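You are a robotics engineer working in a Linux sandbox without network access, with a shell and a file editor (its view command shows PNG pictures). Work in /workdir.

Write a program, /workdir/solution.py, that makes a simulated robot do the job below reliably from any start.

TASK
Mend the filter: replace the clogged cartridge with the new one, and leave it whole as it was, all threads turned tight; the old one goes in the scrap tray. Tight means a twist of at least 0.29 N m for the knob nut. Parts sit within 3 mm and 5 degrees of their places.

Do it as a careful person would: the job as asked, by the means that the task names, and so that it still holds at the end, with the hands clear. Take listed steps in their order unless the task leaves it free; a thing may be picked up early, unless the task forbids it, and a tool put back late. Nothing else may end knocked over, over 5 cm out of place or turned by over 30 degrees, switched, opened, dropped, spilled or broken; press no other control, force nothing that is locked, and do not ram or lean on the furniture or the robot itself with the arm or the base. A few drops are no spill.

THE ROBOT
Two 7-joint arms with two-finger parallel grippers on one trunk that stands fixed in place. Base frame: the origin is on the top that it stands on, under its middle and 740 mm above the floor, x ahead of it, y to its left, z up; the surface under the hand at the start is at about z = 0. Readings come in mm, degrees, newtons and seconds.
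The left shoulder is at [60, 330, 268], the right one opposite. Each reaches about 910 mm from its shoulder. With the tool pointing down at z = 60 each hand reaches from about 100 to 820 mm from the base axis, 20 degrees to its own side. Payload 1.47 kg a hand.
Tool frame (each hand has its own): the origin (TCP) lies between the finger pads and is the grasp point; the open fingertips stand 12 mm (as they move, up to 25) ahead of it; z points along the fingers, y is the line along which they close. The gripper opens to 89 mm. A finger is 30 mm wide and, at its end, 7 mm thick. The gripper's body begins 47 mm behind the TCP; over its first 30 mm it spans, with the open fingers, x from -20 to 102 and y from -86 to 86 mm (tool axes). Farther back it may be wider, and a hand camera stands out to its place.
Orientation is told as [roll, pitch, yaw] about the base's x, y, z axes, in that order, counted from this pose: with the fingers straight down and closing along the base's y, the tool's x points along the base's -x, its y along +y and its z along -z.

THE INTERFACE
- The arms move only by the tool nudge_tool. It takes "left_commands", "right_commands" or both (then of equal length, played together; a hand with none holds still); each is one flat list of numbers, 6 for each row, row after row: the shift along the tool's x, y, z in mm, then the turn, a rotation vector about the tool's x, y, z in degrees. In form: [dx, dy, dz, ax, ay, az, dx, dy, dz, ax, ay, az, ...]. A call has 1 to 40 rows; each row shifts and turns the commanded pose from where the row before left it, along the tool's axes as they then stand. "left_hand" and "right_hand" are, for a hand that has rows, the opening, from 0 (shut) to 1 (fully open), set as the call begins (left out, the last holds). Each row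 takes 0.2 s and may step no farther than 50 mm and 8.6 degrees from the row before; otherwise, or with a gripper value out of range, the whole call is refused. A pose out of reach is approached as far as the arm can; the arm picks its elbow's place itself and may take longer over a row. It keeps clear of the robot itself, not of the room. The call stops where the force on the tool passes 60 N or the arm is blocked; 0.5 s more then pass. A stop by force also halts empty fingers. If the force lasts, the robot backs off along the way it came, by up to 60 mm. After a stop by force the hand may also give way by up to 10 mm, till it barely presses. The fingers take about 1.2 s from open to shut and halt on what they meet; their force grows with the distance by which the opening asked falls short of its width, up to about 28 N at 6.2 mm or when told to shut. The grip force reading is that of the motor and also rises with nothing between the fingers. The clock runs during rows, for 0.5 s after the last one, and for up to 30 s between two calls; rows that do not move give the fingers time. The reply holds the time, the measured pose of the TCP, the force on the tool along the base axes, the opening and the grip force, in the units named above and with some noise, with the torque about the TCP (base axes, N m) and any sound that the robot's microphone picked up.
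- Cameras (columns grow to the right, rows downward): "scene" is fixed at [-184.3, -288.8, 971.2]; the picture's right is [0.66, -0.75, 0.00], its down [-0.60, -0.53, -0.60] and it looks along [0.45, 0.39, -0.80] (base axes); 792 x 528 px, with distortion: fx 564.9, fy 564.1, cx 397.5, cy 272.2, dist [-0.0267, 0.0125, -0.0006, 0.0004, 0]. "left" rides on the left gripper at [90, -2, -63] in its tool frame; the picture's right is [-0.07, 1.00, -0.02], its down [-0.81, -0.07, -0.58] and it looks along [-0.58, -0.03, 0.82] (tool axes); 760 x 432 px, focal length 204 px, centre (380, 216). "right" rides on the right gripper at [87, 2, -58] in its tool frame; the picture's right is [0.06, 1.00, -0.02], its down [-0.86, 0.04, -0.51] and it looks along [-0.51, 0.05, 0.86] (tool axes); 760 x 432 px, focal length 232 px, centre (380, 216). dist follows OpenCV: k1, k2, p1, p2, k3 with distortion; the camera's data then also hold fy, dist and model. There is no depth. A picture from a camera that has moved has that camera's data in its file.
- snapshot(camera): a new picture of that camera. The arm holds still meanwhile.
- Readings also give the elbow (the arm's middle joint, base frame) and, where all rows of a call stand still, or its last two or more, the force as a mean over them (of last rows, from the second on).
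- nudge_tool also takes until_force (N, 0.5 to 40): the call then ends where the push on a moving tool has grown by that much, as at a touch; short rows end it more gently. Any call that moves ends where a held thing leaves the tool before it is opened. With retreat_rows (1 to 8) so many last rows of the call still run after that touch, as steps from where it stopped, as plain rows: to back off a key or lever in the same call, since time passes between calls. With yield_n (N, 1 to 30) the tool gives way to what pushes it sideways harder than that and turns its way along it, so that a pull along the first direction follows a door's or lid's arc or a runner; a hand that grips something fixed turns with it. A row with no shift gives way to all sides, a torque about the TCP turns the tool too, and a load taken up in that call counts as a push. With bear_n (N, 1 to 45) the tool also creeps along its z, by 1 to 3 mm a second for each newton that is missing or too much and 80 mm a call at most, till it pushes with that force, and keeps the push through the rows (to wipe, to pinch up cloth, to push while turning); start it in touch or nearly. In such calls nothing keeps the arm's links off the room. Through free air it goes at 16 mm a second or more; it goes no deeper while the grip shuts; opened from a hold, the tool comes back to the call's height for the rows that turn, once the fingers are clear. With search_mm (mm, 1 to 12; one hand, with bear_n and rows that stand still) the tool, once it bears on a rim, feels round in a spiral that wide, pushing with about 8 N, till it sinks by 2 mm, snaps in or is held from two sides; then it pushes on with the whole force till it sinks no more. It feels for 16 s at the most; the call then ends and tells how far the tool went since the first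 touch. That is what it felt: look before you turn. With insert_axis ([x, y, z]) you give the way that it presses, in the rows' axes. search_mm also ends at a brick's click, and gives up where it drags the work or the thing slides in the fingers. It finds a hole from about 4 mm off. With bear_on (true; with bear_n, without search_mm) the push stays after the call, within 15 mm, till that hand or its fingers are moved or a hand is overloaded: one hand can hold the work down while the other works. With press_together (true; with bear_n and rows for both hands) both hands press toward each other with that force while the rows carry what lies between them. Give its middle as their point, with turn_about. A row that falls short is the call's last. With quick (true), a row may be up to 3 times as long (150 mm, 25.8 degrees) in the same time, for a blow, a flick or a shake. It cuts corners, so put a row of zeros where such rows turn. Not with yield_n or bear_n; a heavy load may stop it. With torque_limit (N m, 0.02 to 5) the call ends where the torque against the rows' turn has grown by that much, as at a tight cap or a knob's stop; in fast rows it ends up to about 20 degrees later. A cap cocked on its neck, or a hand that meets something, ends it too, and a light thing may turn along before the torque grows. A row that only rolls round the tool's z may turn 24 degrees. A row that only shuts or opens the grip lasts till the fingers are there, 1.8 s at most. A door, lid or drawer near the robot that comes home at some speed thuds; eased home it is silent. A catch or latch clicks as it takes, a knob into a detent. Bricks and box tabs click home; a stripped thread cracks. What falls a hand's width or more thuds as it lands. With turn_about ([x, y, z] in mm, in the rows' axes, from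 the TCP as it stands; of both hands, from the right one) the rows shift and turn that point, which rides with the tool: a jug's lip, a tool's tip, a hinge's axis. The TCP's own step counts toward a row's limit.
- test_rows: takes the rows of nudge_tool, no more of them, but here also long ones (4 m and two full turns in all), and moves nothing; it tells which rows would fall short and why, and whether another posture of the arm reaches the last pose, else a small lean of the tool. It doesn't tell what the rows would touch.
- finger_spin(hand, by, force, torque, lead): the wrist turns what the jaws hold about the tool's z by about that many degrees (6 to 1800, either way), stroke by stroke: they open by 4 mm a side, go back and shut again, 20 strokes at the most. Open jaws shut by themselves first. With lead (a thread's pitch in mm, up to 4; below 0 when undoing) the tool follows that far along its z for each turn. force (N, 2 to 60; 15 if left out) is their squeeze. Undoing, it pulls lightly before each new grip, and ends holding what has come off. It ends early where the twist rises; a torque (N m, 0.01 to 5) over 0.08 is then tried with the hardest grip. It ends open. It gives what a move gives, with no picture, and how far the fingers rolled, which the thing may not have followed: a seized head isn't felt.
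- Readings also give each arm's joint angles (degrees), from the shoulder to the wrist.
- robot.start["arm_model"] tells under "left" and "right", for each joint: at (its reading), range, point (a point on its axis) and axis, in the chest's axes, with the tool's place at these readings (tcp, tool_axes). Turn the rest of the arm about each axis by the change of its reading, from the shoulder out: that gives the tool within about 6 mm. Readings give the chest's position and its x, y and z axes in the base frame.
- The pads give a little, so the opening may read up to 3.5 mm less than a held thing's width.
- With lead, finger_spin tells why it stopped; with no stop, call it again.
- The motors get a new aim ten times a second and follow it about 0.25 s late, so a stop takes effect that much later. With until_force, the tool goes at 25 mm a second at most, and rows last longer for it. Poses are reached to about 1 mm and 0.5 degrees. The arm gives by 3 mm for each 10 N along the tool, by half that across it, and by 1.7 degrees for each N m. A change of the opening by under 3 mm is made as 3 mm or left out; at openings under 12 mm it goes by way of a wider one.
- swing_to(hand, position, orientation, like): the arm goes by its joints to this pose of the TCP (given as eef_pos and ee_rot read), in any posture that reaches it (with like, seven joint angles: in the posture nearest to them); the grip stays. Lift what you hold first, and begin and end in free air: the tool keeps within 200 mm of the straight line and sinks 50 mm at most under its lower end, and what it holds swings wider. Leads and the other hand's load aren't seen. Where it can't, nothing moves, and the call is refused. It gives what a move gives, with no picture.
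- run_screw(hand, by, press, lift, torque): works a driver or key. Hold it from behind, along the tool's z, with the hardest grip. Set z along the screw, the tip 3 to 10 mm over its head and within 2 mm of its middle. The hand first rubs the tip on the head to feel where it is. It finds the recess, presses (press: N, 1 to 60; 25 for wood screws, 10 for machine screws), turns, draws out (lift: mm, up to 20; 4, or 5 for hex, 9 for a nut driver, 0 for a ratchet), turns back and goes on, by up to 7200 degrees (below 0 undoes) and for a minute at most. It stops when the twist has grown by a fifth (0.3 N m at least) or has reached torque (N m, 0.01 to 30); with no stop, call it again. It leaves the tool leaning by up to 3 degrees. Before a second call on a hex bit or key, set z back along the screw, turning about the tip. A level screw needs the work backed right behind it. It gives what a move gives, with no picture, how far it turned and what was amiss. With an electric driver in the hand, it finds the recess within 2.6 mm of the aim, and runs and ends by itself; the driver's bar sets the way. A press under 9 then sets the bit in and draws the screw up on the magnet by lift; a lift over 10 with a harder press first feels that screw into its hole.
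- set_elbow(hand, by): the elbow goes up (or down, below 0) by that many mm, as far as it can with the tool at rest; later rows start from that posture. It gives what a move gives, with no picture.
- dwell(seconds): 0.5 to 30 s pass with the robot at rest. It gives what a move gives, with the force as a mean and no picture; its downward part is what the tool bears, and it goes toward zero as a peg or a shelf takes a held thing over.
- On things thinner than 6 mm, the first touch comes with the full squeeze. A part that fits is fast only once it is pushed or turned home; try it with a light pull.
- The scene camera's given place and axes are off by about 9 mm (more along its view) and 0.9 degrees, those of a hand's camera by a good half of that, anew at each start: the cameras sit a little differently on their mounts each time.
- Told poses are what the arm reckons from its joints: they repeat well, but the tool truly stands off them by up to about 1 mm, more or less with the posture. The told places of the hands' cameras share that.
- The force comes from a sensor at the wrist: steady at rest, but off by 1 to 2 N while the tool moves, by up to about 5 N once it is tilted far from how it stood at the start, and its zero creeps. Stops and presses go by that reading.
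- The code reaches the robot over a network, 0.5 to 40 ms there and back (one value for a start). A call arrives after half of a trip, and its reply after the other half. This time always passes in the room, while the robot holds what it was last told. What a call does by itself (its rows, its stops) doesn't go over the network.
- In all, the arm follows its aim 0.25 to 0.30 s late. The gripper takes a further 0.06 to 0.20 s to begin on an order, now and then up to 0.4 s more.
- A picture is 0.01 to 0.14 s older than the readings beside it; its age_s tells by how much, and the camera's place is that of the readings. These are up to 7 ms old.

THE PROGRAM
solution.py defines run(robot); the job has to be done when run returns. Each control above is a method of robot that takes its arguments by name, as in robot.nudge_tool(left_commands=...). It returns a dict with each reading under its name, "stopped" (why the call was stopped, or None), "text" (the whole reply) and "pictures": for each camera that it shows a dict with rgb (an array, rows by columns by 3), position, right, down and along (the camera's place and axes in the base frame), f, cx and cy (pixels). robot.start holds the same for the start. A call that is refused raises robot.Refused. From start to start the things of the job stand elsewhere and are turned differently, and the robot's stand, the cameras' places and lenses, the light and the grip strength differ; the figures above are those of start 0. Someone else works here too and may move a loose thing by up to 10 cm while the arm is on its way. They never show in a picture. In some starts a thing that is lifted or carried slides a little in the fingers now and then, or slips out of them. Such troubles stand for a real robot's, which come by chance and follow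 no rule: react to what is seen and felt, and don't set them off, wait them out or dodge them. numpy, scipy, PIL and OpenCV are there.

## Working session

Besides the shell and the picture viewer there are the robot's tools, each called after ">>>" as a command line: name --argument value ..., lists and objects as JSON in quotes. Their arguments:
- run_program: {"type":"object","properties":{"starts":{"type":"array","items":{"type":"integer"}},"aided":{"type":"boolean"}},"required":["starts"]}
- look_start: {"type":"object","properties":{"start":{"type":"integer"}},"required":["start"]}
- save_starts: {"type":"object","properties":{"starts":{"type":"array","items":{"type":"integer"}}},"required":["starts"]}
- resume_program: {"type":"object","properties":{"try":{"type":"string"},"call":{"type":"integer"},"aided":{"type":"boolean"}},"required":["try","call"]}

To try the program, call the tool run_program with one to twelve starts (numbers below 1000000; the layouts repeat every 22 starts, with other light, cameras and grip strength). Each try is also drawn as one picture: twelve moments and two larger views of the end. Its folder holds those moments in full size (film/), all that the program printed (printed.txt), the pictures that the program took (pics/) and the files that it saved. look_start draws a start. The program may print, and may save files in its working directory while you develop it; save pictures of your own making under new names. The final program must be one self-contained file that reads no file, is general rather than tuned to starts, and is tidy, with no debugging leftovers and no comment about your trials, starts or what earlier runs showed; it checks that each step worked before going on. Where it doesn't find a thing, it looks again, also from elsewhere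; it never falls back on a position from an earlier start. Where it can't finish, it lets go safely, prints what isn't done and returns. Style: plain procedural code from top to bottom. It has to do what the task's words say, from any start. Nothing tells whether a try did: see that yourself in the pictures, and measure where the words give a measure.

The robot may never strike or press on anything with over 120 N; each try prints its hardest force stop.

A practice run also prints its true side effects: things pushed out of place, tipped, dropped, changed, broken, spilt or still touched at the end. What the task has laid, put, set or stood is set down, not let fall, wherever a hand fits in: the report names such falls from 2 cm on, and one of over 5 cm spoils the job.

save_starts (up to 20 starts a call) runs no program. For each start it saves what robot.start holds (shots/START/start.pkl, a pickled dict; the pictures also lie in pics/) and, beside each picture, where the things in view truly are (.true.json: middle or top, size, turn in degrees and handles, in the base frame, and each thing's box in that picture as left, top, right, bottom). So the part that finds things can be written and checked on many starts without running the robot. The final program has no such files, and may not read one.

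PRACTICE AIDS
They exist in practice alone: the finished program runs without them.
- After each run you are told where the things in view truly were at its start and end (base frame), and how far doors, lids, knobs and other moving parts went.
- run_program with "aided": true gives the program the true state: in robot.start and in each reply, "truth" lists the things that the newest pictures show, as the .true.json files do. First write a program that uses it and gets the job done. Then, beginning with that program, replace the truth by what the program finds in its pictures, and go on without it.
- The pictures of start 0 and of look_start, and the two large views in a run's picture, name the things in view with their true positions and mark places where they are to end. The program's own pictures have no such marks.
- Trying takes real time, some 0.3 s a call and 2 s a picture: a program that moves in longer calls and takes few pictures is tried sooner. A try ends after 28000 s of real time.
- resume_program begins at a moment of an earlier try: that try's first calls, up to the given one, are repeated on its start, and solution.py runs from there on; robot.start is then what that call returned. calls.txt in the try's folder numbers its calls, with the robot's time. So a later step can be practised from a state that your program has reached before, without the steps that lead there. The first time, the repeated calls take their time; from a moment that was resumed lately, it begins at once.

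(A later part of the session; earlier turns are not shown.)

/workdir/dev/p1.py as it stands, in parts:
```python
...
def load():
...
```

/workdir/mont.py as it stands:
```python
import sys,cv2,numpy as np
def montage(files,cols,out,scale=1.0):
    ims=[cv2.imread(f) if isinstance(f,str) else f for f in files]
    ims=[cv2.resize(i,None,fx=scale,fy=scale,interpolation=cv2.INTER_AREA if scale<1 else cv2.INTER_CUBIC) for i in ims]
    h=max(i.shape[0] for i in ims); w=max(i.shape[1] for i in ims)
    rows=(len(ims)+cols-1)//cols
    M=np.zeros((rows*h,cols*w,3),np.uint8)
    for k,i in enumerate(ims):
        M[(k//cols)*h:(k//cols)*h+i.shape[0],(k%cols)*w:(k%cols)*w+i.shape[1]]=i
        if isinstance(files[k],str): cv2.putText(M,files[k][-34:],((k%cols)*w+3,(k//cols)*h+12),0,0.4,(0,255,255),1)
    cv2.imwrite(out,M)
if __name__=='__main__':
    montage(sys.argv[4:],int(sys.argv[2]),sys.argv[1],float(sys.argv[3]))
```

>>> run_program --starts '[0,1,2,3,4,5,6,7]' --aided true

```text
start 0: the program ran to its end; ended at 950 s after 832 calls; force stops 0; side effects: none; picture: runs/010_start0/film.png
truly, at the start (base frame, mm): filter housing middle [163.0, 69.0, 74.0], turned -71.0 degrees; new cartridge middle [308.0, 149.0, 41.0], turned -78.0 degrees; filter cover middle [163.0, 69.0, 102.0], turned -71.0 degrees; knob nut middle [163.0, 69.0, 146.0], turned 73.0 degrees; clogged cartridge middle [163.0, 69.0, 65.0], turned -71.0 degrees; tray top [266.0, -178.0, 4.0], turned -82.0 degrees; leaflet middle [579.0, 371.0, 132.0], turned -87.0 degrees; scrap tray middle [266.0, -178.0, 17.0], turned -82.0 degrees
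truly, at the end (base frame, mm): filter housing middle [164.0, 67.0, 74.0], turned -80.0 degrees; new cartridge middle [164.0, 68.0, 65.0], turned -74.0 degrees; filter cover middle [165.0, 67.0, 102.0], turned -81.0 degrees; knob nut middle [164.0, 67.0, 146.0], turned -93.0 degrees; clogged cartridge middle [265.0, -178.0, 45.0], turned -109.0 degrees; tray top [266.0, -178.0, 4.0], turned -82.0 degrees; scrap tray middle [266.0, -178.0, 17.0], turned -82.0 degrees
Stopped because the knob nut does not come tight. Not done: fit_nut
t 949.6 calls 832 scale 0.934 table -1.6

start 1: the program ran to its end; ended at 81 s after 85 calls; force stops 0; side effects: none; picture: runs/010_start1/film.png
truly, at the start (base frame, mm): filter housing middle [213.0, 128.0, 73.0], turned -94.0 degrees; new cartridge middle [212.0, 271.0, 39.0], turned 93.0 degrees; filter cover middle [213.0, 128.0, 101.0], turned -94.0 degrees; knob nut middle [213.0, 128.0, 146.0], turned 55.0 degrees; clogged cartridge middle [213.0, 128.0, 63.0], turned -94.0 degrees; tray top [260.0, -184.0, 2.0], turned -85.0 degrees; leaflet middle [456.0, 217.0, 130.0], turned -91.0 degrees; scrap tray middle [260.0, -184.0, 15.0], turned -85.0 degrees
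truly, at the end (base frame, mm): filter housing middle [213.0, 128.0, 73.0], turned -94.0 degrees; new cartridge middle [212.0, 271.0, 39.0], turned 93.0 degrees; filter cover middle [213.0, 128.0, 101.0], turned -94.0 degrees; knob nut middle [213.0, 128.0, 146.0], turned 55.0 degrees; clogged cartridge middle [213.0, 128.0, 63.0], turned -94.0 degrees; tray top [260.0, -184.0, 2.0], turned -85.0 degrees; leaflet middle [456.0, 217.0, 130.0], turned -91.0 degrees; scrap tray middle [260.0, -184.0, 15.0], turned -85.0 degrees
Stopped because the knob nut cannot be gripped. Not done: measure_filter, remove_nut, remove_cover, scrap_old, fit_new, fit_cover, fit_nut
t 80.9 calls 85 scale 0.970 table -3.0

start 2: the program ran to its end; ended at 217 s after 209 calls; force stops 0; side effects: rf new is still touched; picture: runs/010_start2/film.png
truly, at the start (base frame, mm): filter housing middle [242.0, -23.0, 69.0], turned -138.0 degrees; new cartridge middle [161.0, 140.0, 34.0], turned -130.0 degrees; filter cover middle [242.0, -23.0, 100.0], turned -138.0 degrees; knob nut middle [242.0, -23.0, 147.0], turned -56.0 degrees; clogged cartridge middle [242.0, -23.0, 60.0], turned -138.0 degrees; tray top [323.0, -219.0, -6.0], turned -92.0 degrees; scrap tray middle [323.0, -219.0, 9.0], turned -92.0 degrees; leaflet middle [532.0, 331.0, 123.0], turned -93.0 degrees
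truly, at the end (base frame, mm): filter housing middle [242.0, -23.0, 69.0], turned -138.0 degrees; new cartridge middle [160.0, 140.0, 202.0], turned -130.0 degrees; filter cover middle [302.0, 180.0, 24.0], turned -133.0 degrees; knob nut middle [451.0, -46.0, 2.0], turned 163.0 degrees; clogged cartridge middle [324.0, -219.0, 38.0], turned -177.0 degrees; tray top [323.0, -219.0, -6.0], turned -92.0 degrees; leaflet middle [532.0, 331.0, 123.0], turned -93.0 degrees
While letting go: the hand did not get where it should (out of reach).
Stopped because the hand did not get where it should (out of reach). Not done: fit_new, fit_cover, fit_nut
t 217.1 calls 209 scale 0.993 table -10.3

start 3: the program ran to its end; ended at 180 s after 291 calls; force stops 0; side effects: none; picture: runs/010_start3/film.png
truly, at the start (base frame, mm): filter housing middle [280.0, -111.0, 69.0], turned -142.0 degrees; new cartridge middle [194.0, 305.0, 35.0], turned 58.0 degrees; filter cover middle [280.0, -111.0, 98.0], turned -142.0 degrees; knob nut middle [280.0, -111.0, 143.0], turned 80.0 degrees; clogged cartridge middle [280.0, -111.0, 60.0], turned -142.0 degrees; tray top [236.0, -335.0, -2.0], turned -99.0 degrees; leaflet middle [599.0, 190.0, 127.0], turned -83.0 degrees; scrap tray middle [236.0, -335.0, 13.0], turned -99.0 degrees
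truly, at the end (base frame, mm): filter housing middle [280.0, -111.0, 69.0], turned -142.0 degrees; new cartridge middle [194.0, 305.0, 35.0], turned 58.0 degrees; filter cover middle [481.0, -149.0, 26.0], turned -164.0 degrees; knob nut middle [255.0, 91.0, 5.0], turned -18.0 degrees; clogged cartridge middle [238.0, -335.0, 40.0], turned 171.0 degrees; scrap tray middle [236.0, -335.0, 13.0], turned -99.0 degrees
Stopped because the new cartridge cannot be measured from above. Not done: fit_new, fit_cover, fit_nut
t 179.6 calls 291 scale 0.939 table -6.2

start 4: the program ran to its end; ended at 187 s after 124 calls; force stops 0; side effects: none; picture: runs/010_start4/film.png
truly, at the start (base frame, mm): filter housing middle [249.0, -29.0, 70.0], turned -83.0 degrees; new cartridge middle [238.0, 133.0, 34.0], turned 18.0 degrees; filter cover middle [249.0, -29.0, 100.0], turned -83.0 degrees; knob nut middle [249.0, -29.0, 147.0], turned 89.0 degrees; clogged cartridge middle [249.0, -29.0, 60.0], turned -83.0 degrees; tray top [281.0, -292.0, -6.0], turned -83.0 degrees; scrap tray middle [281.0, -292.0, 7.0], turned -83.0 degrees; leaflet middle [561.0, 252.0, 123.0], turned -85.0 degrees
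truly, at the end (base frame, mm): filter housing middle [250.0, -28.0, 70.0], turned -83.0 degrees; new cartridge middle [238.0, 133.0, 34.0], turned 18.0 degrees; filter cover middle [373.0, 147.0, 24.0], turned -92.0 degrees; knob nut middle [451.0, -88.0, 2.0], turned -175.0 degrees; clogged cartridge middle [250.0, -28.0, 60.0], turned -83.0 degrees; tray top [281.0, -292.0, -6.0], turned -83.0 degrees; leaflet middle [561.0, 252.0, 123.0], turned -85.0 degrees
Stopped because the cover slipped out of the fingers. Not done: remove_cover, scrap_old, fit_new, fit_cover, fit_nut
t 186.9 calls 124 scale 0.998 table -11.3

start 5: the program ran to its end; ended at 298 s after 230 calls; force stops 0; side effects: none; picture: runs/010_start5/film.png
truly, at the start (base frame, mm): filter housing middle [348.0, 95.0, 74.0], turned -147.0 degrees; new cartridge middle [191.0, 145.0, 40.0], turned -68.0 degrees; filter cover middle [348.0, 95.0, 104.0], turned -147.0 degrees; knob nut middle [348.0, 95.0, 149.0], turned -172.0 degrees; clogged cartridge middle [348.0, 95.0, 65.0], turned -147.0 degrees; tray top [302.0, -153.0, 2.0], turned -87.0 degrees; scrap tray middle [302.0, -153.0, 15.0], turned -87.0 degrees; leaflet middle [592.0, 377.0, 130.0], turned -77.0 degrees
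truly, at the end (base frame, mm): filter housing middle [348.0, 95.0, 74.0], turned -147.0 degrees; new cartridge middle [348.0, 95.0, 65.0], turned -87.0 degrees; filter cover middle [481.0, -60.0, 31.0], turned -170.0 degrees; knob nut middle [164.0, 1.0, 9.0], turned -86.0 degrees; clogged cartridge middle [303.0, -154.0, 44.0], turned -167.0 degrees; tray top [302.0, -153.0, 2.0], turned -87.0 degrees; scrap tray middle [302.0, -153.0, 15.0], turned -87.0 degrees
Stopped because the housing is not to be seen. Not done: fit_cover, fit_nut
t 298.5 calls 230 scale 0.961 table -1.0

start 6: the program ran to its end; ended at 723 s after 587 calls; force stops 0; side effects: none; picture: runs/010_start6/film.png
truly, at the start (base frame, mm): filter housing middle [301.0, -112.0, 71.0], turned -35.0 degrees; new cartridge middle [222.0, 76.0, 36.0], turned -3.0 degrees; filter cover middle [301.0, -112.0, 100.0], turned -35.0 degrees; knob nut middle [301.0, -112.0, 144.0], turned -35.0 degrees; clogged cartridge middle [301.0, -112.0, 61.0], turned -35.0 degrees; tray top [251.0, -337.0, -2.0], turned -88.0 degrees; leaflet middle [565.0, 128.0, 127.0], turned -90.0 degrees; scrap tray middle [251.0, -337.0, 11.0], turned -88.0 degrees
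truly, at the end (base frame, mm): filter housing middle [295.0, -120.0, 71.0], turned -36.0 degrees; new cartridge middle [295.0, -120.0, 61.0], turned -29.0 degrees; filter cover middle [295.0, -120.0, 100.0], turned -36.0 degrees; knob nut middle [295.0, -120.0, 144.0], turned -10.0 degrees; clogged cartridge middle [250.0, -339.0, 40.0], turned -79.0 degrees; tray top [251.0, -337.0, -2.0], turned -88.0 degrees; scrap tray middle [251.0, -337.0, 11.0], turned -88.0 degrees; leaflet middle [565.0, 128.0, 127.0], turned -90.0 degrees
The filter is mended.
t 722.8 calls 587 scale 0.959 table -11.7

start 7: the program ran to its end; ended at 335 s after 214 calls; force stops 0; side effects: none; picture: runs/010_start7/film.png
truly, at the start (base frame, mm): filter housing middle [265.0, 54.0, 78.0], turned -85.0 degrees; new cartridge middle [389.0, 252.0, 42.0], turned 170.0 degrees; filter cover middle [265.0, 54.0, 108.0], turned -85.0 degrees; knob nut middle [265.0, 54.0, 154.0], turned -85.0 degrees; clogged cartridge middle [265.0, 54.0, 68.0], turned -85.0 degrees; tray top [278.0, -274.0, 3.0], turned -80.0 degrees; leaflet middle [591.0, 139.0, 131.0], turned -78.0 degrees; scrap tray middle [278.0, -274.0, 16.0], turned -80.0 degrees
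truly, at the end (base frame, mm): filter housing middle [264.0, 54.0, 78.0], turned -85.0 degrees; new cartridge middle [450.0, -1.0, 42.0], turned 151.0 degrees; filter cover middle [481.0, -195.0, 33.0], turned -129.0 degrees; knob nut middle [421.0, -90.0, 11.0], turned 133.0 degrees; clogged cartridge middle [276.0, -275.0, 46.0], turned -133.0 degrees; tray top [278.0, -274.0, 3.0], turned -80.0 degrees; leaflet middle [591.0, 139.0, 131.0], turned -78.0 degrees; scrap tray middle [278.0, -274.0, 16.0], turned -80.0 degrees
Stopped because the new cartridge does not go down onto its seat. Not done: fit_new, fit_cover, fit_nut
t 334.6 calls 214 scale 0.989 table -5.4
```

```bash
cd /workdir; echo == 1; grep -v '^  #' runs/010_start1/log.txt | sed -n '18,40p' | cut -c1-150; echo == 2; tail -12 runs/010_start2/log.txt | cut -c1-260; echo == 3; grep -A14 '> fit_new' runs/010_start3/log.txt | cut -c1-160; echo == 4; grep -A40 '> remove_cover' runs/010_start4/log.txt | tail -22| cut -c1-230
```

```text
== 1
< outline knob nut [212.7 125.9 161.9] 3 -> [211.7 126.4 161.9]  TRUE [213.0 128.0 158.0] tilt 0
< find knob nut [212.7 127.9 161.9] 10 -> [211.7 126.4 161.9]  TRUE [213.0 128.0 158.0] tilt 0
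< stance [212.7 127.9 301.9] [86.5 -4.2 -60.8] [8.0] -> [138.2 148.4 229.7 -18.4 8.0] 
< outline knob nut [213.7 131.9 161.9] 3 -> [213.3 129.9 161.9]  TRUE [213.0 128.0 158.0] tilt 0
< find knob nut [212.7 127.9 161.9] 10 -> [213.3 129.9 161.9]  TRUE [213.0 128.0 158.0] tilt 0
< stance [212.7 127.9 161.9] [0.0 0.0 40.0] [0.0] knob nut -90 -> [212.7 127.9 201.9 -18.4 0.0] 
< outline knob nut [214.7 129.9 161.9] 3 -> [214.2 128.5 161.9]  TRUE [213.0 128.0 158.0] tilt 0
< find knob nut [212.7 127.9 161.9] 10 -> [214.2 128.5 161.9]  TRUE [213.0 128.0 158.0] tilt 0
< stance [212.7 127.9 161.9] [0.0 0.0 40.0] [0.0] knob nut 90 -> [212.7 127.9 201.9 161.6 0.0] 
< outline knob nut [212.7 127.9 161.9] 3 -> [212.9 128.4 161.9]  TRUE [213.0 128.0 158.0] tilt 0
< find knob nut [212.7 127.9 161.9] 10 -> [212.9 128.4 161.9]  TRUE [213.0 128.0 158.0] tilt 0
< stance [212.7 127.9 301.9] [86.5 -4.2 -60.8] [8.0] -> [287.3 107.5 229.7 161.6 8.0] 
< outline knob nut [212.7 127.9 161.9] 3 -> [213.8 127.8 161.9]  TRUE [213.0 128.0 158.0] tilt 0
< find knob nut [212.7 127.9 161.9] 10 -> [213.8 127.8 161.9]  TRUE [213.0 128.0 158.0] tilt 0
> grip knob nut [0.0]
> locate knob nut
< stance [213.5 128.7 276.9] [86.5 -4.2 -60.8] [8.0] -> [193.0 54.1 204.7 71.5 8.0] 
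< outline knob nut [214.5 128.7 156.5] 3 -> [213.6 128.6 156.5]  TRUE [213.0 128.0 158.0] tilt 0
< find knob nut [213.5 128.7 156.5] 130 -> [213.6 128.6 156.5]  TRUE [213.0 128.0 158.0] tilt 0
< locate knob nut -> pic  top [213.6 128.6 156.5] TRUE [213.0 128.0 158.0] tilt 0
< stance [213.6 128.6 161.5] [0.0 0.0 0.0] [0.0] knob nut -60 -> [213.6 128.6 161.5 11.5 0.0] 
< outline knob nut [213.6 129.6 156.5] 3 -> [212.9 128.5 156.5]  TRUE [213.0 128.0 158.0] tilt 0
< find knob nut [213.6 128.6 156.5] 0 -> [212.9 128.5 156.5]  TRUE [213.0 128.0 158.0] tilt 0
== 2
  #206 test  row 2 (row 2: the arm would meet the other arm; short by 16.0 mm and 0.0 degrees; another posture of 
  #207 test  row 2, 3 (row 2: the arm would meet the other arm; short by 16.0 mm and 0.0 degrees; another posture 
< stance [241.8 -23.0 373.7] [92.6 -6.5 -61.4] [40.0] -> None 
> search housing 65.20
  #208 t216 nudge [159.4 140.6 251.1] rot[0.0 0.0 -102.1] F[0.2 -0.2 -0.6] Tz0.00 o53.3  INHAND [-0.5 0.7 48.1] tilt 0 yaw -130.0 | right hand out of reach, approached as far as the arm can: row 10 (row 10: the arm would meet the other arm; s
! search Trouble('the hand did not get where it should (out of reach)')
! locate Trouble('the hand did not get where it should (out of reach)')
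! fit_new Trouble('the hand did not get where it should (out of reach)')
> let_go
> set_down <generator object free_spots at 0x7ff2042e1c60> -10.28
  #209 t217 nudge [159.3 140.7 250.9] rot[0.0 0.0 -102.1] F[0.0 -0.2 -0.6] Tz0.00 o53.3  INHAND [-0.5 0.8 48.9] tilt 0 yaw -130.0 | right hand out of reach, approached as far as the arm can: row 1 (row 1: the arm would meet the other arm; sho
! set_down Trouble('the hand did not get where it should (out of reach)')
== 3
> fit_new
> grip new cartridge
> locate new cartridge
  #139 test  row 9, 10 (row 9: the arm would meet the other arm; short by 29.0 mm and 5.0 degrees; no clear postur
  #140 test  row 9, 10 (row 9: the arm would meet the other arm; short by 27.0 mm and 4.0 degrees; no clear postur
  #141 test  row 9, 10 (row 9: the arm would meet the other arm; short by 28.0 mm and 5.0 degrees; no clear postur
  #142 test  row 10, 11 (row 10: the arm would meet the other arm; short by 29.0 mm and 5.0 degrees; no clear post
  #143 test  row 10, 11 (row 10: the arm would meet the other arm; short by 36.0 mm and 7.0 degrees; no clear post
  #144 test  row 10, 11 (row 10: the arm is stretched; short by 37.0 mm and 7.0 degrees; no clear posture reaches 
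  #145 test  row 10, 11 (row 10: the arm is stretched; short by 63.0 mm and 13.0 degrees; no clear posture reaches
  #146 test  row 9, 10 (row 9: the arm would meet the other arm; short by 24.0 mm and 3.0 degrees; no clear postur
  #147 test  row 9, 10 (row 9: the arm would meet the other arm; short by 19.0 mm and 2.0 degrees; no clear postur
< stance [197.9 314.4 268.4] [83.6 -0.3 -59.9] [8.0] -> None 
  #148 test  row 9, 10 (row 9: the arm would meet the other arm; short by 24.0 mm and 3.0 degrees; no clear postur
  #149 test  row 9, 10 (row 9: the arm would meet the other arm; short by 23.0 mm and 3.0 degrees; no clear postur
== 4
< outline cover [252.7 -27.2 133.4] 6 -> [250.5 -27.5 133.4]  TRUE [250.0 -28.0 134.0] tilt 0
< find cover [249.7 -27.2 133.4] 130 -> [250.5 -27.5 133.4]  TRUE [250.0 -28.0 134.0] tilt 0
< locate cover -> pic  top [250.5 -27.5 133.4] TRUE [250.0 -28.0 134.0] tilt 0
< stance [250.5 -27.5 143.4] [0.0 0.0 0.0] [0.0] cover 0 -> [250.5 -27.5 143.4 57.8 0.0] 
  #114 t176 nudge [251.5 -27.1 197.1] rot[-0.3 -0.3 -122.2] F[0.2 0.4 -0.1] Tz0.00 o53.7 {'right_hand': 0.61}
  #115 t177 nudge [249.5 -28.2 179.8] rot[0.0 0.3 -122.2] F[0.1 0.4 0.1] Tz0.00 o53.7 
  #116 snap
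< outline cover [250.5 -27.5 133.4] 7 -> [249.9 -27.7 133.4]  TRUE [250.0 -28.0 134.0] tilt 0
  #117 t180 nudge [250.6 -27.7 143.8] rot[0.1 0.0 -122.2] F[0.2 0.5 0.0] Tz0.01 o53.7 {'until_force': 4}
  #118 snap
< outline cover [250.5 -27.5 134.0] 4 -> [250.7 -26.7 134.0]  TRUE [250.0 -28.0 134.0] tilt 0
  #119 t181 nudge [250.7 -27.5 143.9] rot[0.1 0.0 -122.2] F[0.4 0.4 -0.3] Tz-0.01 o31.6 {'right_hand': 0.0}
< grip cover [0.0] -> None  top [250.5 -27.5 133.4] TRUE [250.0 -29.0 134.0] tilt 0
> set_down <generator object free_spots at 0x7fb835fa1c60> -11.28
  #120 t183 nudge [250.5 -27.6 252.2] rot[0.1 0.0 -122.2] F[0.1 0.2 -1.5] Tz0.00 o31.6  INHAND [-1.5 0.2 44.2] tilt 0 yaw -83.0
< stance [360.0 150.0 57.6] [-0.1 -0.0 10.5] [0.0] -> [360.1 150.1 68.1 58.0 0.0] 
  #122 t184 nudge [361.0 150.7 251.9] rot[0.1 -0.1 -122.2] F[0.1 0.0 -1.7] Tz0.00 o31.6  INHAND [-1.0 -0.5 43.9] tilt 0 yaw -83.0
  #123 t186 nudge [359.7 150.8 143.8] rot[0.1 0.0 -121.8] F[0.6 0.6 0.2] Tz0.00 o0.0  INHAND [3.8 13.1 119.8] tilt 0 yaw -92.0 STOP stopped in row 5 (right hand): the held thing left the tool; the comma | heard: thud
! set_down Trouble('the cover slipped out of the fingers')
! remove_cover Trouble('the cover slipped out of the fingers')
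> let_go
  #124 t187 nudge [359.6 150.2 198.2] rot[0.0 0.0 -121.8] F[0.2 -0.1 -0.5] Tz0.00 o0.0 
```

```bash
cd /workdir && echo == 5; grep 'housing' runs/010_start5/log.txt | head -12 | cut -c1-150; echo == 7; grep -B12 -A16 '> thread_onto' runs/010_start7/log.txt | cut -c1-280
```

```text
== 5
> locate housing
< outline housing [348.9 95.5 72.0] 6 -> [348.0 95.2 72.0]  TRUE [348.0 95.0 151.0] tilt 0
< find housing [348.9 95.5 72.0] 130 -> [348.0 95.2 72.0]  TRUE [348.0 95.0 151.0] tilt 0
< locate housing -> pic  top [348.0 95.2 72.0] TRUE [348.0 95.0 151.0] tilt 0
> locate housing
< outline housing [347.0 95.2 72.0] 6 -> None  TRUE [348.0 95.0 151.0] tilt 0
< find housing [348.0 95.2 72.0] 130 -> None  TRUE [348.0 95.0 151.0] tilt 0
> search housing 72.05
< find housing [330.0 0.0 72.0] 480 -> None  TRUE [348.0 95.0 151.0] tilt 0
< outline housing [346.0 98.0 72.0] 6 -> [347.3 96.9 72.0]  TRUE [348.0 95.0 151.0] tilt 0
< find housing [330.0 0.0 72.0] 480 -> [347.3 96.9 72.0]  TRUE [348.0 95.0 151.0] tilt 0
< outline housing [347.3 95.9 72.0] 6 -> None  TRUE [348.0 95.0 151.0] tilt 0
== 7
  #174 snap
< outline new cartridge [388.6 251.9 83.1] 4 -> [388.2 251.7 83.1]  TRUE [389.0 252.0 86.0] tilt 0
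  #175 t221 nudge [388.7 251.9 89.9] rot[0.0 0.0 -119.4] F[0.5 -0.1 0.7] Tz0.01 o53.3 {'right_hand': 0.0}
< grip new cartridge -> None  top [388.6 252.0 83.4] TRUE [389.0 252.0 86.0] tilt 0
> locate housing
< stance [262.7 53.7 346.2] [92.8 6.7 -62.6] [8.0] -> [217.9 -16.7 271.3 62.2 8.0] 
  #177 t224 nudge [388.8 252.1 270.6] rot[0.0 -0.3 -119.5] F[0.5 0.2 0.1] Tz0.00 o53.3  INHAND [0.3 0.2 47.6] tilt 0 yaw 170.0
  #178 t227 nudge [218.0 -16.0 270.0] rot[0.1 8.1 -117.8] F[0.6 -0.1 0.0] Tz0.04 o53.3  INHAND [0.5 0.7 47.5] tilt 8 yaw 171.0
  #179 snap
< outline housing [265.7 52.7 69.8] 6 -> [264.4 52.8 69.8]  TRUE [264.0 54.0 157.0] tilt 0
< find housing [262.7 53.7 69.8] 130 -> [264.4 52.8 69.8]  TRUE [264.0 54.0 157.0] tilt 0
< locate housing -> pic  top [264.4 52.8 69.8] TRUE [264.0 54.0 157.0] tilt 0
> thread_onto_rod 108.73
< stance [264.4 52.8 108.7] [-0.0 -0.0 6.5] [0.0] cover -> [264.4 52.8 115.2 61.9 0.0] 
  #181 t228 nudge [264.1 53.5 270.6] rot[0.0 0.3 -118.2] F[0.3 -0.3 0.1] Tz0.00 o53.3  INHAND [0.6 0.6 47.6] tilt 0 yaw 171.0
  #182 snap
  #183 t229 nudge [263.9 52.6 258.8] rot[0.0 -0.2 -118.3] F[0.3 0.0 -0.1] Tz0.01 o53.3  INHAND [0.6 -0.1 47.8] tilt 0 yaw 171.0
  #184 t231 nudge [264.8 52.0 258.9] rot[0.0 -0.1 -117.8] F[0.4 0.0 0.0] Tz0.01 o53.3  INHAND [0.2 0.2 47.9] tilt 0 yaw 171.0
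  #185 t232 nudge [264.1 52.5 257.6] rot[0.0 -0.2 -118.3] F[0.4 0.0 -0.2] Tz0.01 o53.3  INHAND [0.6 -0.3 47.6] tilt 0 yaw 171.0
  #186 t232 nudge [263.9 52.3 258.4] rot[0.0 0.3 -117.8] F[0.6 -0.2 -0.3] Tz0.01 o53.3  INHAND [0.4 -0.2 47.4] tilt 0 yaw 171.0
  #187 t233 nudge [264.3 53.3 258.0] rot[0.0 -0.2 -118.3] F[0.6 0.0 0.0] Tz0.02 o53.3  INHAND [0.2 0.8 48.0] tilt 0 yaw 171.0
  #188 t242 nudge [264.6 53.1 138.2] rot[0.0 -0.2 -118.3] F[0.2 0.0 -0.3] Tz0.01 o53.3 {'until_force': 4} INHAND [0.3 0.4 52.2] tilt 0 yaw 172.0
  #189 t244 nudge [264.3 54.0 120.0] rot[-0.1 -0.1 -118.3] F[0.5 0.2 0.5] Tz0.01 o53.3 {'until_force': 4} INHAND [0.4 0.7 52.0] tilt 0 yaw 172.0 STOP stopped in row 9 (right hand): the force on the tool changed by as muc
  #190 t251 nudge [265.1 52.6 120.3] rot[-0.8 0.2 -117.8] F[0.4 0.7 0.9] Tz0.01 o53.3 {'bear_n': 5, 'search_mm': 5} INHAND [0.1 0.5 52.3] tilt 1 yaw 173.0 STOP stopped in row 3 (right hand): it sank and bears again, or is held fro | the right tool went since the first touch: [0.6
  #191 t252 nudge [264.3 53.2 120.2] rot[-0.2 0.2 -117.8] F[0.2 0.3 0.9] Tz0.00 o53.3 {'until_force': 4} INHAND [0.9 0.4 52.2] tilt 0 yaw 173.0 STOP stopped in row 3 (right hand): the force on the tool changed by as muc
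  #192 t269 nudge [265.2 53.5 120.3] rot[-1.0 0.3 -117.3] F[0.7 0.3 4.1] Tz0.01 o53.3 {'bear_n': 5, 'search_mm': 5} INHAND [0.1 0.5 52.3] tilt 1 yaw 173.0 | the right tool went since the first touch: [0.7, 0.3, 0.1]
  #193 t270 nudge [265.0 53.4 120.2] rot[-0.8 0.4 -117.3] F[-0.5 0.5 1.4] Tz0.01 o53.3 {'until_force': 4} INHAND [0.2 0.5 52.2] tilt 1 yaw 173.0 STOP stopped in row 2 (right hand): the force on the tool changed by as muc
  #194 t287 nudge [263.0 51.8 120.5] rot[0.1 0.8 -117.8] F[-1.1 6.5 3.7] Tz0.03 o53.3 {'bear_n': 5, 'search_mm': 5} INHAND [0.8 0.2 51.5] tilt 1 yaw 173.0 | the right tool went since the first touch: [-1.6, -2.0, 0.4]
  #195 t288 nudge [263.1 51.8 120.5] rot[0.0 0.8 -117.9] F[0.7 0.5 1.2] Tz0.01 o53.3 {'until_force': 4} INHAND [0.8 0.2 51.5] tilt 1 yaw 173.0 STOP stopped in row 3 (right hand): the force on the tool changed by as muc
```

```bash
cd /workdir && cat > dev/lg.sh <<'EOF'
#!/bin/bash
# lg.sh run pattern before after : compact view of a log
grep -m${5:-1} -B$3 -A$4 -- "$2" runs/$1/log.txt | grep -v -e ' snap$' -e 'dwell' -e '< stance' -e ' test ' | sed -e "s/nudge //; s/{'right_hand': \([0-9.]*\)}/h\1/; s/'until_force'/uf/; s/'torque_limit'/tl/; s/STOP stopped in row/STOP/; s/(right hand): //; s/the force on the tool changed by as muc/force/; s/INHAND/IN/; s/tilt 0//; s/knob nut/nut/g; s/ cartridge//g; s/<generator[^>]*>//; s/^  //" | cut -c1-${W:-150}
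EOF
chmod +x dev/lg.sh; dev/lg.sh 010_start0 '> fit_nut' 0 135 | tail -n +17; grep twist_on runs/010_start0/log.txt | awk '{printf "%s ",$4}'; echo;  grep twist_on runs/010_start6/log.txt | awk '{printf "%s ",$4}'
```

```text
< outline nut [361.1 15.0 22.1] 3 -> [360.0 15.4 22.1]  TRUE [360.0 16.0 22.0] 
< find nut [360.1 16.0 22.1] 0 -> [360.0 15.4 22.1]  TRUE [360.0 16.0 22.0] 
#226 t277 [359.7 15.5 26.6] rot[0.1 0.1 -130.5] F[0.2 0.1 0.1] Tz-0.01 o62.5 
#227 t278 [360.6 16.7 27.7] rot[0.1 0.2 -131.0] F[-0.4 0.4 0.0] Tz-0.01 o62.5 
#228 t278 [359.7 15.7 27.7] rot[0.1 -0.4 -131.0] F[0.1 0.1 -0.1] Tz-0.01 o62.5 
#229 t279 [359.9 15.7 27.8] rot[-0.4 0.2 -131.0] F[0.1 0.1 -0.1] Tz-0.01 o62.5 
#230 t280 [359.8 15.7 27.8] rot[-0.4 0.2 -131.0] F[0.0 0.1 0.3] Tz-0.01 o40.7 h0.0
< grip nut -> None  top [360.1 16.1 22.5] TRUE [360.0 16.0 22.0] 
> locate cover
#232 t283 [359.7 16.3 199.5] rot[0.1 0.2 -131.0] F[0.0 0.2 -0.3] Tz-0.01 o40.7  IN [0.7 -0.3 16.5]  yaw 49.0
#233 t285 [182.4 -6.4 204.8] rot[0.2 7.8 -74.4] F[-0.1 0.0 -0.4] Tz-0.02 o40.7  IN [0.1 0.2 17.0] tilt 8 yaw 106.0
< outline cover [164.2 69.7 134.7] 6 -> [163.2 70.0 134.7]  TRUE [163.0 69.0 135.0] 
< find cover [163.2 69.7 134.7] 130 -> [163.2 70.0 134.7]  TRUE [163.0 69.0 135.0] 
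< locate cover -> pic  top [163.2 70.0 134.7] TRUE [163.0 69.0 135.0] 
< outline rod [163.2 70.0 147.8] 3.50 -> [163.2 69.8 147.8]  TRUE [163.0 69.0 148.0] 
> thread_onto_rod 163.13
#236 t287 [162.8 70.1 200.9] rot[0.0 0.1 -104.4] F[-0.2 0.1 -0.2] Tz-0.01 o40.7  IN [-0.1 0.2 16.9]  yaw 76.0
#238 t288 [163.8 69.3 187.6] rot[-0.4 0.2 -104.5] F[0.1 0.1 -0.2] Tz-0.01 o40.7  IN [-0.3 0.4 16.6]  yaw 75.0
#239 t288 [163.7 69.4 187.3] rot[0.0 -0.1 -104.4] F[0.0 0.2 -0.2] Tz-0.01 o40.7  IN [-0.3 0.4 16.3]  yaw 75.0
#240 t289 [162.3 69.4 187.3] rot[0.0 -0.1 -104.4] F[0.0 0.1 -0.1] Tz-0.02 o40.7  IN [-0.4 -0.2 17.3]  yaw 75.0
#241 t290 [163.8 69.2 188.3] rot[0.0 -0.1 -105.0] F[-0.1 0.0 -0.4] Tz-0.01 o40.7  IN [-0.1 0.2 17.3]  yaw 75.0
#242 t290 [162.3 69.2 187.1] rot[0.0 -0.1 -104.4] F[0.2 0.1 -0.4] Tz-0.01 o40.7  IN [-0.2 -0.2 17.1]  yaw 75.0
#243 t293 [163.4 69.0 168.6] rot[0.0 -0.1 -104.5] F[0.1 0.2 0.3] Tz-0.03 o40.7 {uf: 4} IN [-0.1 -0.4 16.6]  yaw 75.0 STOP 8 force
< stroke_range -> [-120.0 120.0] 
#246 t294 [163.1 69.4 168.2] rot[-0.1 -0.1 135.7] F[1.0 -0.1 -0.2] Tz0.00 o40.7 {tl: 0.15} IN [0.2 0.4 17.2]  yaw -44.0
#247 t296 [163.2 69.4 168.1] rot[-0.1 -0.1 135.7] F[-0.1 0.0 0.1] Tz-0.01 o53.7 h0.6
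#248 t298 [162.3 69.3 167.3] rot[-0.2 -0.4 15.9] F[0.0 0.1 0.0] Tz-0.01 o53.7 
#249 t299 [162.3 68.9 167.4] rot[-0.2 -0.2 15.5] F[-1.6 -2.8 1.2] Tz-0.02 o40.7 h0.0 IN [-0.6 -0.0 16.4]  yaw -44.0
#250 t302 [164.1 68.3 166.7] rot[-0.2 0.2 135.2] F[3.9 -1.5 1.0] Tz0.02 o40.7 {tl: 0.15} IN [-1.3 0.3 15.7]  yaw 75.0
#251 t304 [164.1 68.3 166.7] rot[-0.2 0.2 135.0] F[-0.1 0.1 0.1] Tz-0.02 o53.7 h0.6
#252 t306 [162.8 69.4 166.9] rot[0.1 -0.2 16.2] F[0.1 0.0 0.0] Tz-0.03 o53.7 
#253 t308 [162.9 68.9 166.8] rot[0.0 -0.2 16.2] F[0.2 -0.1 0.1] Tz-0.01 o40.7 h0.0 IN [-0.1 0.1 15.8]  yaw 75.0
#254 t311 [163.7 68.7 166.0] rot[0.0 0.0 135.0] F[2.0 -2.0 2.3] Tz0.03 o40.7 {tl: 0.15} IN [-0.7 0.3 16.0]  yaw -166.0
#255 t312 [162.9 69.6 165.8] rot[0.0 0.0 135.4] F[0.2 0.2 0.1] Tz-0.02 o53.7 h0.6
#256 t315 [162.5 69.0 165.4] rot[0.0 -0.2 15.5] F[0.2 0.1 0.0] Tz-0.02 o53.7 
#257 t317 [162.9 69.0 165.5] rot[-0.1 -0.1 15.4] F[0.3 0.2 0.3] Tz-0.01 o40.7 h0.0 IN [-0.1 0.0 15.5]  yaw -166.0
#258 t320 [163.4 68.7 164.8] rot[-0.1 0.2 135.2] F[1.6 -2.7 1.7] Tz0.01 o40.7 {tl: 0.15} IN [-0.6 0.1 15.8]  yaw -46.0
#259 t321 [163.0 69.6 164.9] rot[-0.1 0.2 135.7] F[0.2 0.2 0.0] Tz-0.02 o53.7 h0.6
#260 t324 [162.8 69.1 164.8] rot[0.1 0.0 15.5] F[0.1 0.2 0.0] Tz-0.01 o53.7 
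#261 t326 [162.5 68.8 164.7] rot[0.0 0.1 15.4] F[0.1 0.2 0.1] Tz-0.01 o40.7 h0.0 IN [-0.6 0.1 15.7]  yaw -46.0
#262 t329 [163.9 68.5 163.7] rot[0.0 0.2 135.2] F[2.1 -1.7 2.0] Tz0.03 o40.7 {tl: 0.15} IN [-1.0 0.3 15.7]  yaw 74.0
#263 t330 [162.5 69.3 163.3] rot[0.0 0.2 135.6] F[0.2 0.2 -0.1] Tz-0.02 o53.7 h0.6
#264 t333 [162.2 69.5 163.8] rot[-0.1 -0.4 15.9] F[-0.2 0.5 -0.1] Tz-0.02 o53.7 
#265 t334 [163.0 68.8 163.9] rot[0.2 -0.2 15.6] F[0.3 -1.1 0.7] Tz-0.02 o40.7 h0.0 IN [0.0 0.1 15.9]  yaw 74.0
#266 t337 [163.7 68.7 163.1] rot[0.1 0.0 135.1] F[-0.2 -3.3 5.1] Tz0.02 o40.7 {tl: 0.15} IN [-0.7 0.3 15.1]  yaw -167.0
#267 t339 [163.7 68.7 163.1] rot[0.1 0.0 135.0] F[0.2 0.2 -0.2] Tz-0.01 o53.7 h0.6
#268 t342 [162.5 69.7 162.7] rot[0.1 -0.3 16.3] F[0.3 0.2 -0.1] Tz-0.02 o53.7 
#269 t344 [162.8 68.8 162.6] rot[0.0 -0.3 16.0] F[0.2 -0.2 0.0] Tz0.03 o40.5 h0.0 IN [-0.2 0.1 14.6]  yaw -167.0
#270 t346 [163.4 68.7 161.8] rot[-0.1 0.2 135.0] F[1.4 -2.6 2.4] Tz0.02 o40.5 {tl: 0.15} IN [-0.5 0.1 14.8]  yaw -48.0
#271 t347 [162.2 69.6 161.3] rot[-0.1 0.2 135.5] F[0.1 0.2 0.0] Tz-0.02 o53.7 h0.6
#272 t350 [162.4 69.7 161.1] rot[0.0 0.0 16.0] F[0.4 0.1 -0.1] Tz-0.01 o53.7 
#273 t352 [163.0 69.0 161.2] rot[-0.1 0.0 15.6] F[0.8 -2.4 0.7] Tz-0.02 o40.5 h0.0 IN [-0.0 0.0 14.2]  yaw -48.0
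#274 t355 [163.5 68.9 160.4] rot[-0.2 0.0 135.2] F[2.2 -1.7 1.6] Tz0.03 o40.5 {tl: 0.15} IN [-0.4 0.3 14.4]  yaw 72.0
#275 t356 [162.6 69.5 160.3] rot[-0.2 0.0 135.6] F[0.2 0.0 0.2] Tz-0.01 o53.2 h0.6
#276 t359 [162.3 69.1 160.2] rot[0.2 -0.2 15.8] F[0.0 0.1 0.0] Tz-0.01 o53.2 
#277 t361 [162.9 68.8 160.4] rot[0.1 -0.2 15.7] F[0.2 0.0 0.3] Tz-0.01 o40.5 h0.0 IN [-0.1 0.1 14.4]  yaw 71.0
#278 t363 [162.9 68.9 159.9] rot[-0.1 -0.2 -111.0] F[-1.1 -2.1 1.5] Tz-0.38 o40.5 {tl: 0.15} IN [0.2 0.1 13.9]  yaw -59.0 STOP 8 the torque grew by th
#279 t364 [163.5 69.6 159.8] rot[-0.1 -0.2 -110.5] F[0.2 0.0 0.0] Tz-0.01 o53.2 h0.6
#280 t365 [163.1 69.1 159.7] rot[-0.1 -0.2 -134.4] F[0.1 0.2 0.0] Tz-0.01 o53.2 
#281 t366 [163.1 69.3 159.9] rot[-0.1 -0.2 -134.3] F[0.0 0.1 0.5] Tz-0.01 o40.7 h0.0 IN [-0.2 0.2 13.9]  yaw -59.0
#282 t367 [163.1 69.3 159.9] rot[-0.1 -0.2 -137.8] F[-0.2 -0.1 1.3] Tz0.32 o40.7  IN [-0.2 0.2 13.9]  yaw -63.0
< twist_on_nut -> 0.08 
#288 t373 [163.1 69.2 159.8] rot[-0.1 -0.2 -141.6] F[1.6 0.2 0.0] Tz0.49 o40.7  IN [-0.2 0.1 13.8]  yaw -66.0
< twist_on_nut -> 0.09 
#294 t379 [163.1 69.2 159.7] rot[0.0 -0.2 -145.5] F[0.4 -0.2 0.2] Tz0.47 o40.5  IN [-0.1 0.1 13.7]  yaw -67.0
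< twist_on_nut -> 0.13 
#300 t385 [163.1 69.1 159.7] rot[-0.1 -0.1 -149.3] F[0.8 -0.2 0.1] Tz0.49 o40.5  IN [-0.1 0.1 13.7]  yaw -68.0
< twist_on_nut -> 0.07 
#306 t391 [163.1 69.1 159.6] rot[0.0 -0.1 -153.3] F[0.6 0.0 0.1] Tz0.60 o40.5  IN [-0.1 0.0 13.6]  yaw -69.0
< twist_on_nut -> 0.17 
#312 t397 [163.2 69.2 159.6] rot[0.0 -0.1 -157.4] F[1.0 -0.8 0.4] Tz0.63 o40.5  IN [-0.2 0.1 13.6]  yaw -70.0
< twist_on_nut -> 0.12 
#318 t403 [162.5 68.8 159.3] rot[0.0 -0.2 -161.5] F[-1.7 -2.0 0.1] Tz0.44 o40.7  IN [0.6 -0.0 13.3]  yaw -71.0
< twist_on_nut -> 0.17 
#324 t409 [163.5 69.3 159.8] rot[0.0 -0.2 -165.6] F[1.8 -0.1 0.1] Tz0.39 o40.5  IN [-0.5 0.2 13.8]  yaw -71.0
0.08 0.09 0.13 0.07 0.17 0.12 0.17 -0.18 0.22 0.30 0.13 0.00 0.23 0.39 0.27 0.09 0.11 0.20 0.03 0.11 0.06 0.24 0.23 0.16 0.18 0.00 0.28 0.01 0.11 0.15 0.04 0.02 0.21 0.23 0.06 0.14 0.11 0.16 0.03 0.05 0.14 0.11 0.15 0.02 -0.06 -0.02 0.28 0.07 0.23 0.21 -0.08 0.12 0.08 -0.05 0.15 0.11 0.20 -0.09 0.05 0.12 0.02 0.19 -0.13 -0.02 0.08 0.09 0.04 0.10 0.18 0.08 0.02 -0.03 0.29 0.27 0.28 -0.12 0.14 0.11 0.10 0.12 0.01 0.11 0.09 0.12 
0.09 0.09 0.20 0.10 0.13 -0.01 0.10 0.18 0.21 0.08 0.03 0.17 0.21 0.08 0.05 0.02 0.05 0.12 0.03 0.06 0.15 0.16 0.09 0.08 0.19 0.23 0.15 0.10 -0.03 0.10 0.15 0.12 0.12 0.18 0.13 0.08 0.12 0.24 0.19 0.18 0.12 0.06 -0.04 0.15 0.05 0.18 0.28 0.34 
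```

```bash
cd /workdir && python3 - <<'EOF'
import re,glob,sys
sys.path.insert(0,'dev')
from p1 import load
D=load()
for k,(sh,T) in D.items():
    t=open(f'runs/009_start{k}/printed.txt').read()
    tz=[m for m in re.findall(r'undo.*?T \[.*?, .*?, (.*?)\]',t)]
    yw=[float(m) for m in re.findall(r'TRUE knob nut \[.*?\] (\S+)',t)]
    y0=T['knob nut']['yaw']; h=T['filter housing']['yaw']
    print(k,'rel',(y0-h+180)%360-180,'gap',T['knob nut']['foot_top_z'][0]-T['filter cover']['foot_top_z'][1],' '.join(tz),[int((y-y0+180)%360-180) for y in yw])
EOF
grep -A75 -m1 'the torque grew' runs/010_start6/log.txt | grep '#' | sed -E 's/.*(nudge|dwell).*rot\[[^ ]* [^ ]* ([^]]*)\].*Tz([^ ]*).*yaw ([^ ]*).*/\1 \2 T\3 y\4;/' | cut -c1-40 | sed 's/dwell [^ ]* //; s/nudge/\n/' | tr -d '\n' | fold -w 200; echo; grep -B14 -m1 'the torque grew' runs/010_start6/log.txt | grep torque_limit | cut -c1-150 | tail -2;  dev/lg.sh 010_start6 '> remove_nut' 0 22
```

```text
1 rel 149.0 gap 2.0 -0.03 -0.03 -0.03 -0.01 -0.03 -0.02 -0.01 -0.02 [3, 6, 9, 12, 15, 18, 21, 24]
10 rel -65.0 gap 1.0 -0.02 -0.01 -0.02 -0.02 -0.02 -0.01 -0.02 -0.02 [3, 7, 10, 13, 15, 19, 22, 24]
14 rel -137.0 gap 1.0 -0.03 -0.03 -0.03 -0.01 -0.04 -0.02 0.0 -0.02 [3, 6, 9, 12, 15, 18, 21, 24]
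15 rel 0.0 gap 0.0 -0.05 0.0 -0.02 -0.03 -0.02 -0.02 -0.03 -0.02 [3, 6, 9, 12, 15, 18, 21, 24]
16 rel 0.0 gap 0.0 0.03 0.05 0.0 -0.02 -0.02 -0.01 -0.01 0.0 [3, 6, 9, 11, 15, 18, 20, 24]
17 rel 0.0 gap 0.0 0.07 -0.02 0.03 0.01 0.01 0.0 0.0 0.0 [3, 6, 10, 12, 15, 18, 21, 24]
18 rel 139.0 gap 1.0 -0.03 0.01 -0.01 -0.01 0.0 -0.02 -0.01 -0.01 [3, 6, 9, 12, 15, 18, 21, 24]
19 rel 106.0 gap 1.0 -0.02 0.0 0.01 -0.02 -0.03 -0.02 -0.02 -0.02 [3, 6, 9, 12, 14, 18, 21, 24]
20 rel 0.0 gap 0.0 0.06 0.01 0.0 -0.04 0.01 -0.02 -0.02 0.01 [3, 6, 9, 12, 15, 18, 21, 24]
3 rel -138.0 gap 2.0 0.02 0.02 0.04 0.01 0.0 -0.04 0.03 -0.04 [3, 5, 8, 11, 15, 17, 21, 23]
6 rel 0.0 gap 0.0 -0.07 0.03 0.03 -0.01 -0.03 -0.01 -0.02 -0.03 [3, 6, 9, 12, 15, 18, 21, 24]
7 rel 0.0 gap 0.0 0.11 0.01 0.0 0.01 0.01 -0.01 -0.01 0.01 [3, 6, 9, 12, 15, 18, 21, 24]
 153.8 T-0.14 y22.0;  #274 t385  [294.1 -119.0 153.8] r  #275 t386  [293.5 -119.2 153.4] r -168.1 T-0.19 y23.0; -171.8 T0.01 y19.0;T0.28 y19.0;T-0.10 y19.0;T0.31 y19.0;T-0.20 y19.0;T0.14 y19.0; -175.5
 T0.36 y16.0;T0.25 y16.0;T-0.08 y16.0;T-0.13 y16.0;T0.06 y16.0;T0.33 y16.0; -179.3 T0.44 y13.0;T-0.03 y13.0;T0.12 y13.0;T0.29 y13.0;T0.34 y13.0;T0.28 y13.0; 177.0 T0.47 y10.0;T0.19 y10.0;T-0.03 y10.0;
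T0.07 y10.0;T0.23 y10.0;T0.04 y10.0; 172.9 T0.45 y8.0;T0.43 y7.0;T-0.07 y7.0;T0.03 y7.0;T-0.01 y7.0;T0.26 y7.0; 168.3 T0.03 y6.0;T0.03 y6.0;T0.05 y6.0;T0.19 y6.0;T-0.12 y6.0;T-0.21 y6.0; 164.6 T0.50 y
6.0;T0.29 y6.0;T0.00 y6.0;T0.14 y6.0;T-0.09 y6.0;T0.14 y6.0; 161.0 T0.59 y5.0;T0.26 y5.0;T0.23 y5.0;T0.31 y5.0;T0.15 y5.0;T-0.03 y5.0; 157.1 T0.64 y4.0;T0.43 y4.0;T0.23 y4.0;T-0.02 y4.0;T0.13 y4.0;T0.
28 y4.0; 152.7 T0.51 y3.0;T0.15 y3.0;T-0.05 y3.0;T0.02 y3.0;T0.17 y3.0;T0.13 y3.0; 148.6 T0.42 y3.0;T0.23 y3.0;
  #269 t375 nudge [294.0 -118.2 155.3] rot[-0.1 -0.1 101.9] F[-4.3 0.1 2.8] Tz0.04 o41.8 {'torque_limit': 0.15} INHAND [0.8 0.2 11.3] tilt 0 yaw -150.
  #273 t384 nudge [294.0 -119.0 153.8] rot[-0.1 -0.2 153.8] F[1.8 2.4 0.5] Tz-0.14 o41.0 {'torque_limit': 0.15} INHAND [0.0 0.0 9.8] tilt 0 yaw 22.0 S
> remove_nut
< stroke_range -> [-120.0 120.0] 
#44 t45 [301.6 -112.7 156.4] rot[-0.1 0.3 162.1] F[0.1 -0.1 -0.2] Tz0.01 o54.0 h0.61
#45 t46 [301.4 -113.2 155.7] rot[-0.3 0.1 101.5] F[-0.2 0.5 -0.2] Tz-0.01 o54.0 
#46 t48 [301.3 -113.1 155.6] rot[-0.1 0.1 102.0] F[4.2 2.0 -0.3] Tz-0.13 o41.8 h0.0 IN [-1.2 0.1 11.6]  yaw -35.0
#47 t51 [300.5 -112.1 156.1] rot[0.0 0.0 -17.6] F[-0.9 4.6 0.0] Tz-0.03 o41.8  IN [-0.4 0.2 12.1]  yaw -155.0
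#48 t52 [300.5 -112.1 156.1] rot[-0.2 -0.1 -17.4] F[0.2 1.0 0.0] Tz0.03 o41.8 {uf: 3} IN [-0.4 0.3 12.1]  yaw -155.0 STOP 5 force
#49 t53 [301.5 -112.4 156.2] rot[-0.2 -0.1 -17.9] F[-0.1 0.2 -0.1] Tz-0.01 o54.0 h0.61
#50 t56 [301.4 -112.7 156.3] rot[-0.1 0.2 101.6] F[0.1 0.1 0.0] Tz0.01 o54.0 
#51 t58 [301.2 -112.8 156.2] rot[-0.1 0.2 101.8] F[0.2 -0.1 0.3] Tz0.00 o41.8 h0.0 IN [-0.9 0.1 12.2]  yaw -155.0
#52 t61 [300.8 -112.3 157.0] rot[-0.1 0.0 -17.7] F[-1.8 4.5 0.5] Tz-0.02 o41.8  IN [-0.1 0.4 12.0]  yaw 86.0
#53 t62 [300.8 -112.3 157.0] rot[-0.2 0.0 -17.6] F[-0.4 0.5 0.4] Tz0.03 o41.8 {uf: 3} IN [-0.1 0.4 12.0]  yaw 86.0 STOP 4 force
#54 t63 [301.7 -112.7 156.9] rot[-0.2 0.0 -18.1] F[-0.1 0.2 -0.1] Tz-0.01 o54.0 h0.61
#55 t66 [301.5 -112.9 156.8] rot[-0.3 0.2 101.9] F[0.1 1.0 -0.1] Tz-0.01 o54.0 
#56 t68 [301.2 -112.8 156.9] rot[-0.2 0.2 102.0] F[-0.2 0.1 0.3] Tz0.01 o41.8 h0.0 IN [-0.9 0.1 11.9]  yaw 85.0
#57 t70 [301.0 -112.2 157.8] rot[0.0 -0.1 -17.4] F[-2.1 4.2 0.6] Tz-0.03 o41.8  IN [0.1 0.2 11.8]  yaw -34.0
#58 t72 [301.1 -112.2 157.8] rot[-0.2 -0.1 -17.2] F[-0.1 0.7 0.1] Tz0.03 o41.8 {uf: 3} IN [0.2 0.2 11.8]  yaw -34.0 STOP 4 force
#59 t73 [301.8 -112.4 157.7] rot[-0.2 -0.1 -17.8] F[-0.4 0.1 -0.2] Tz-0.01 o54.0 h0.61
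#60 t76 [301.7 -112.3 158.0] rot[-0.3 0.2 101.5] F[0.2 0.3 0.4] Tz0.00 o54.0 
#61 t77 [301.3 -112.5 158.0] rot[-0.2 0.2 101.7] F[-0.2 -0.1 0.4] Tz-0.01 o41.8 h0.0 IN [-0.6 0.2 12.0]  yaw -34.0
#62 t80 [301.0 -112.3 158.7] rot[0.0 0.0 -17.7] F[-3.2 1.2 2.1] Tz-0.03 o41.8  IN [0.1 0.3 11.7]  yaw -154.0
#63 t81 [301.0 -112.3 158.7] rot[-0.1 0.0 -17.5] F[-0.4 0.6 0.4] Tz0.03 o41.8 {uf: 3} IN [0.1 0.3 11.7]  yaw -153.0 STOP 5 force
#64 t83 [302.0 -112.5 158.7] rot[-0.1 0.0 -17.5] F[-0.3 0.3 0.5] Tz0.00 o54.0 h0.61
```

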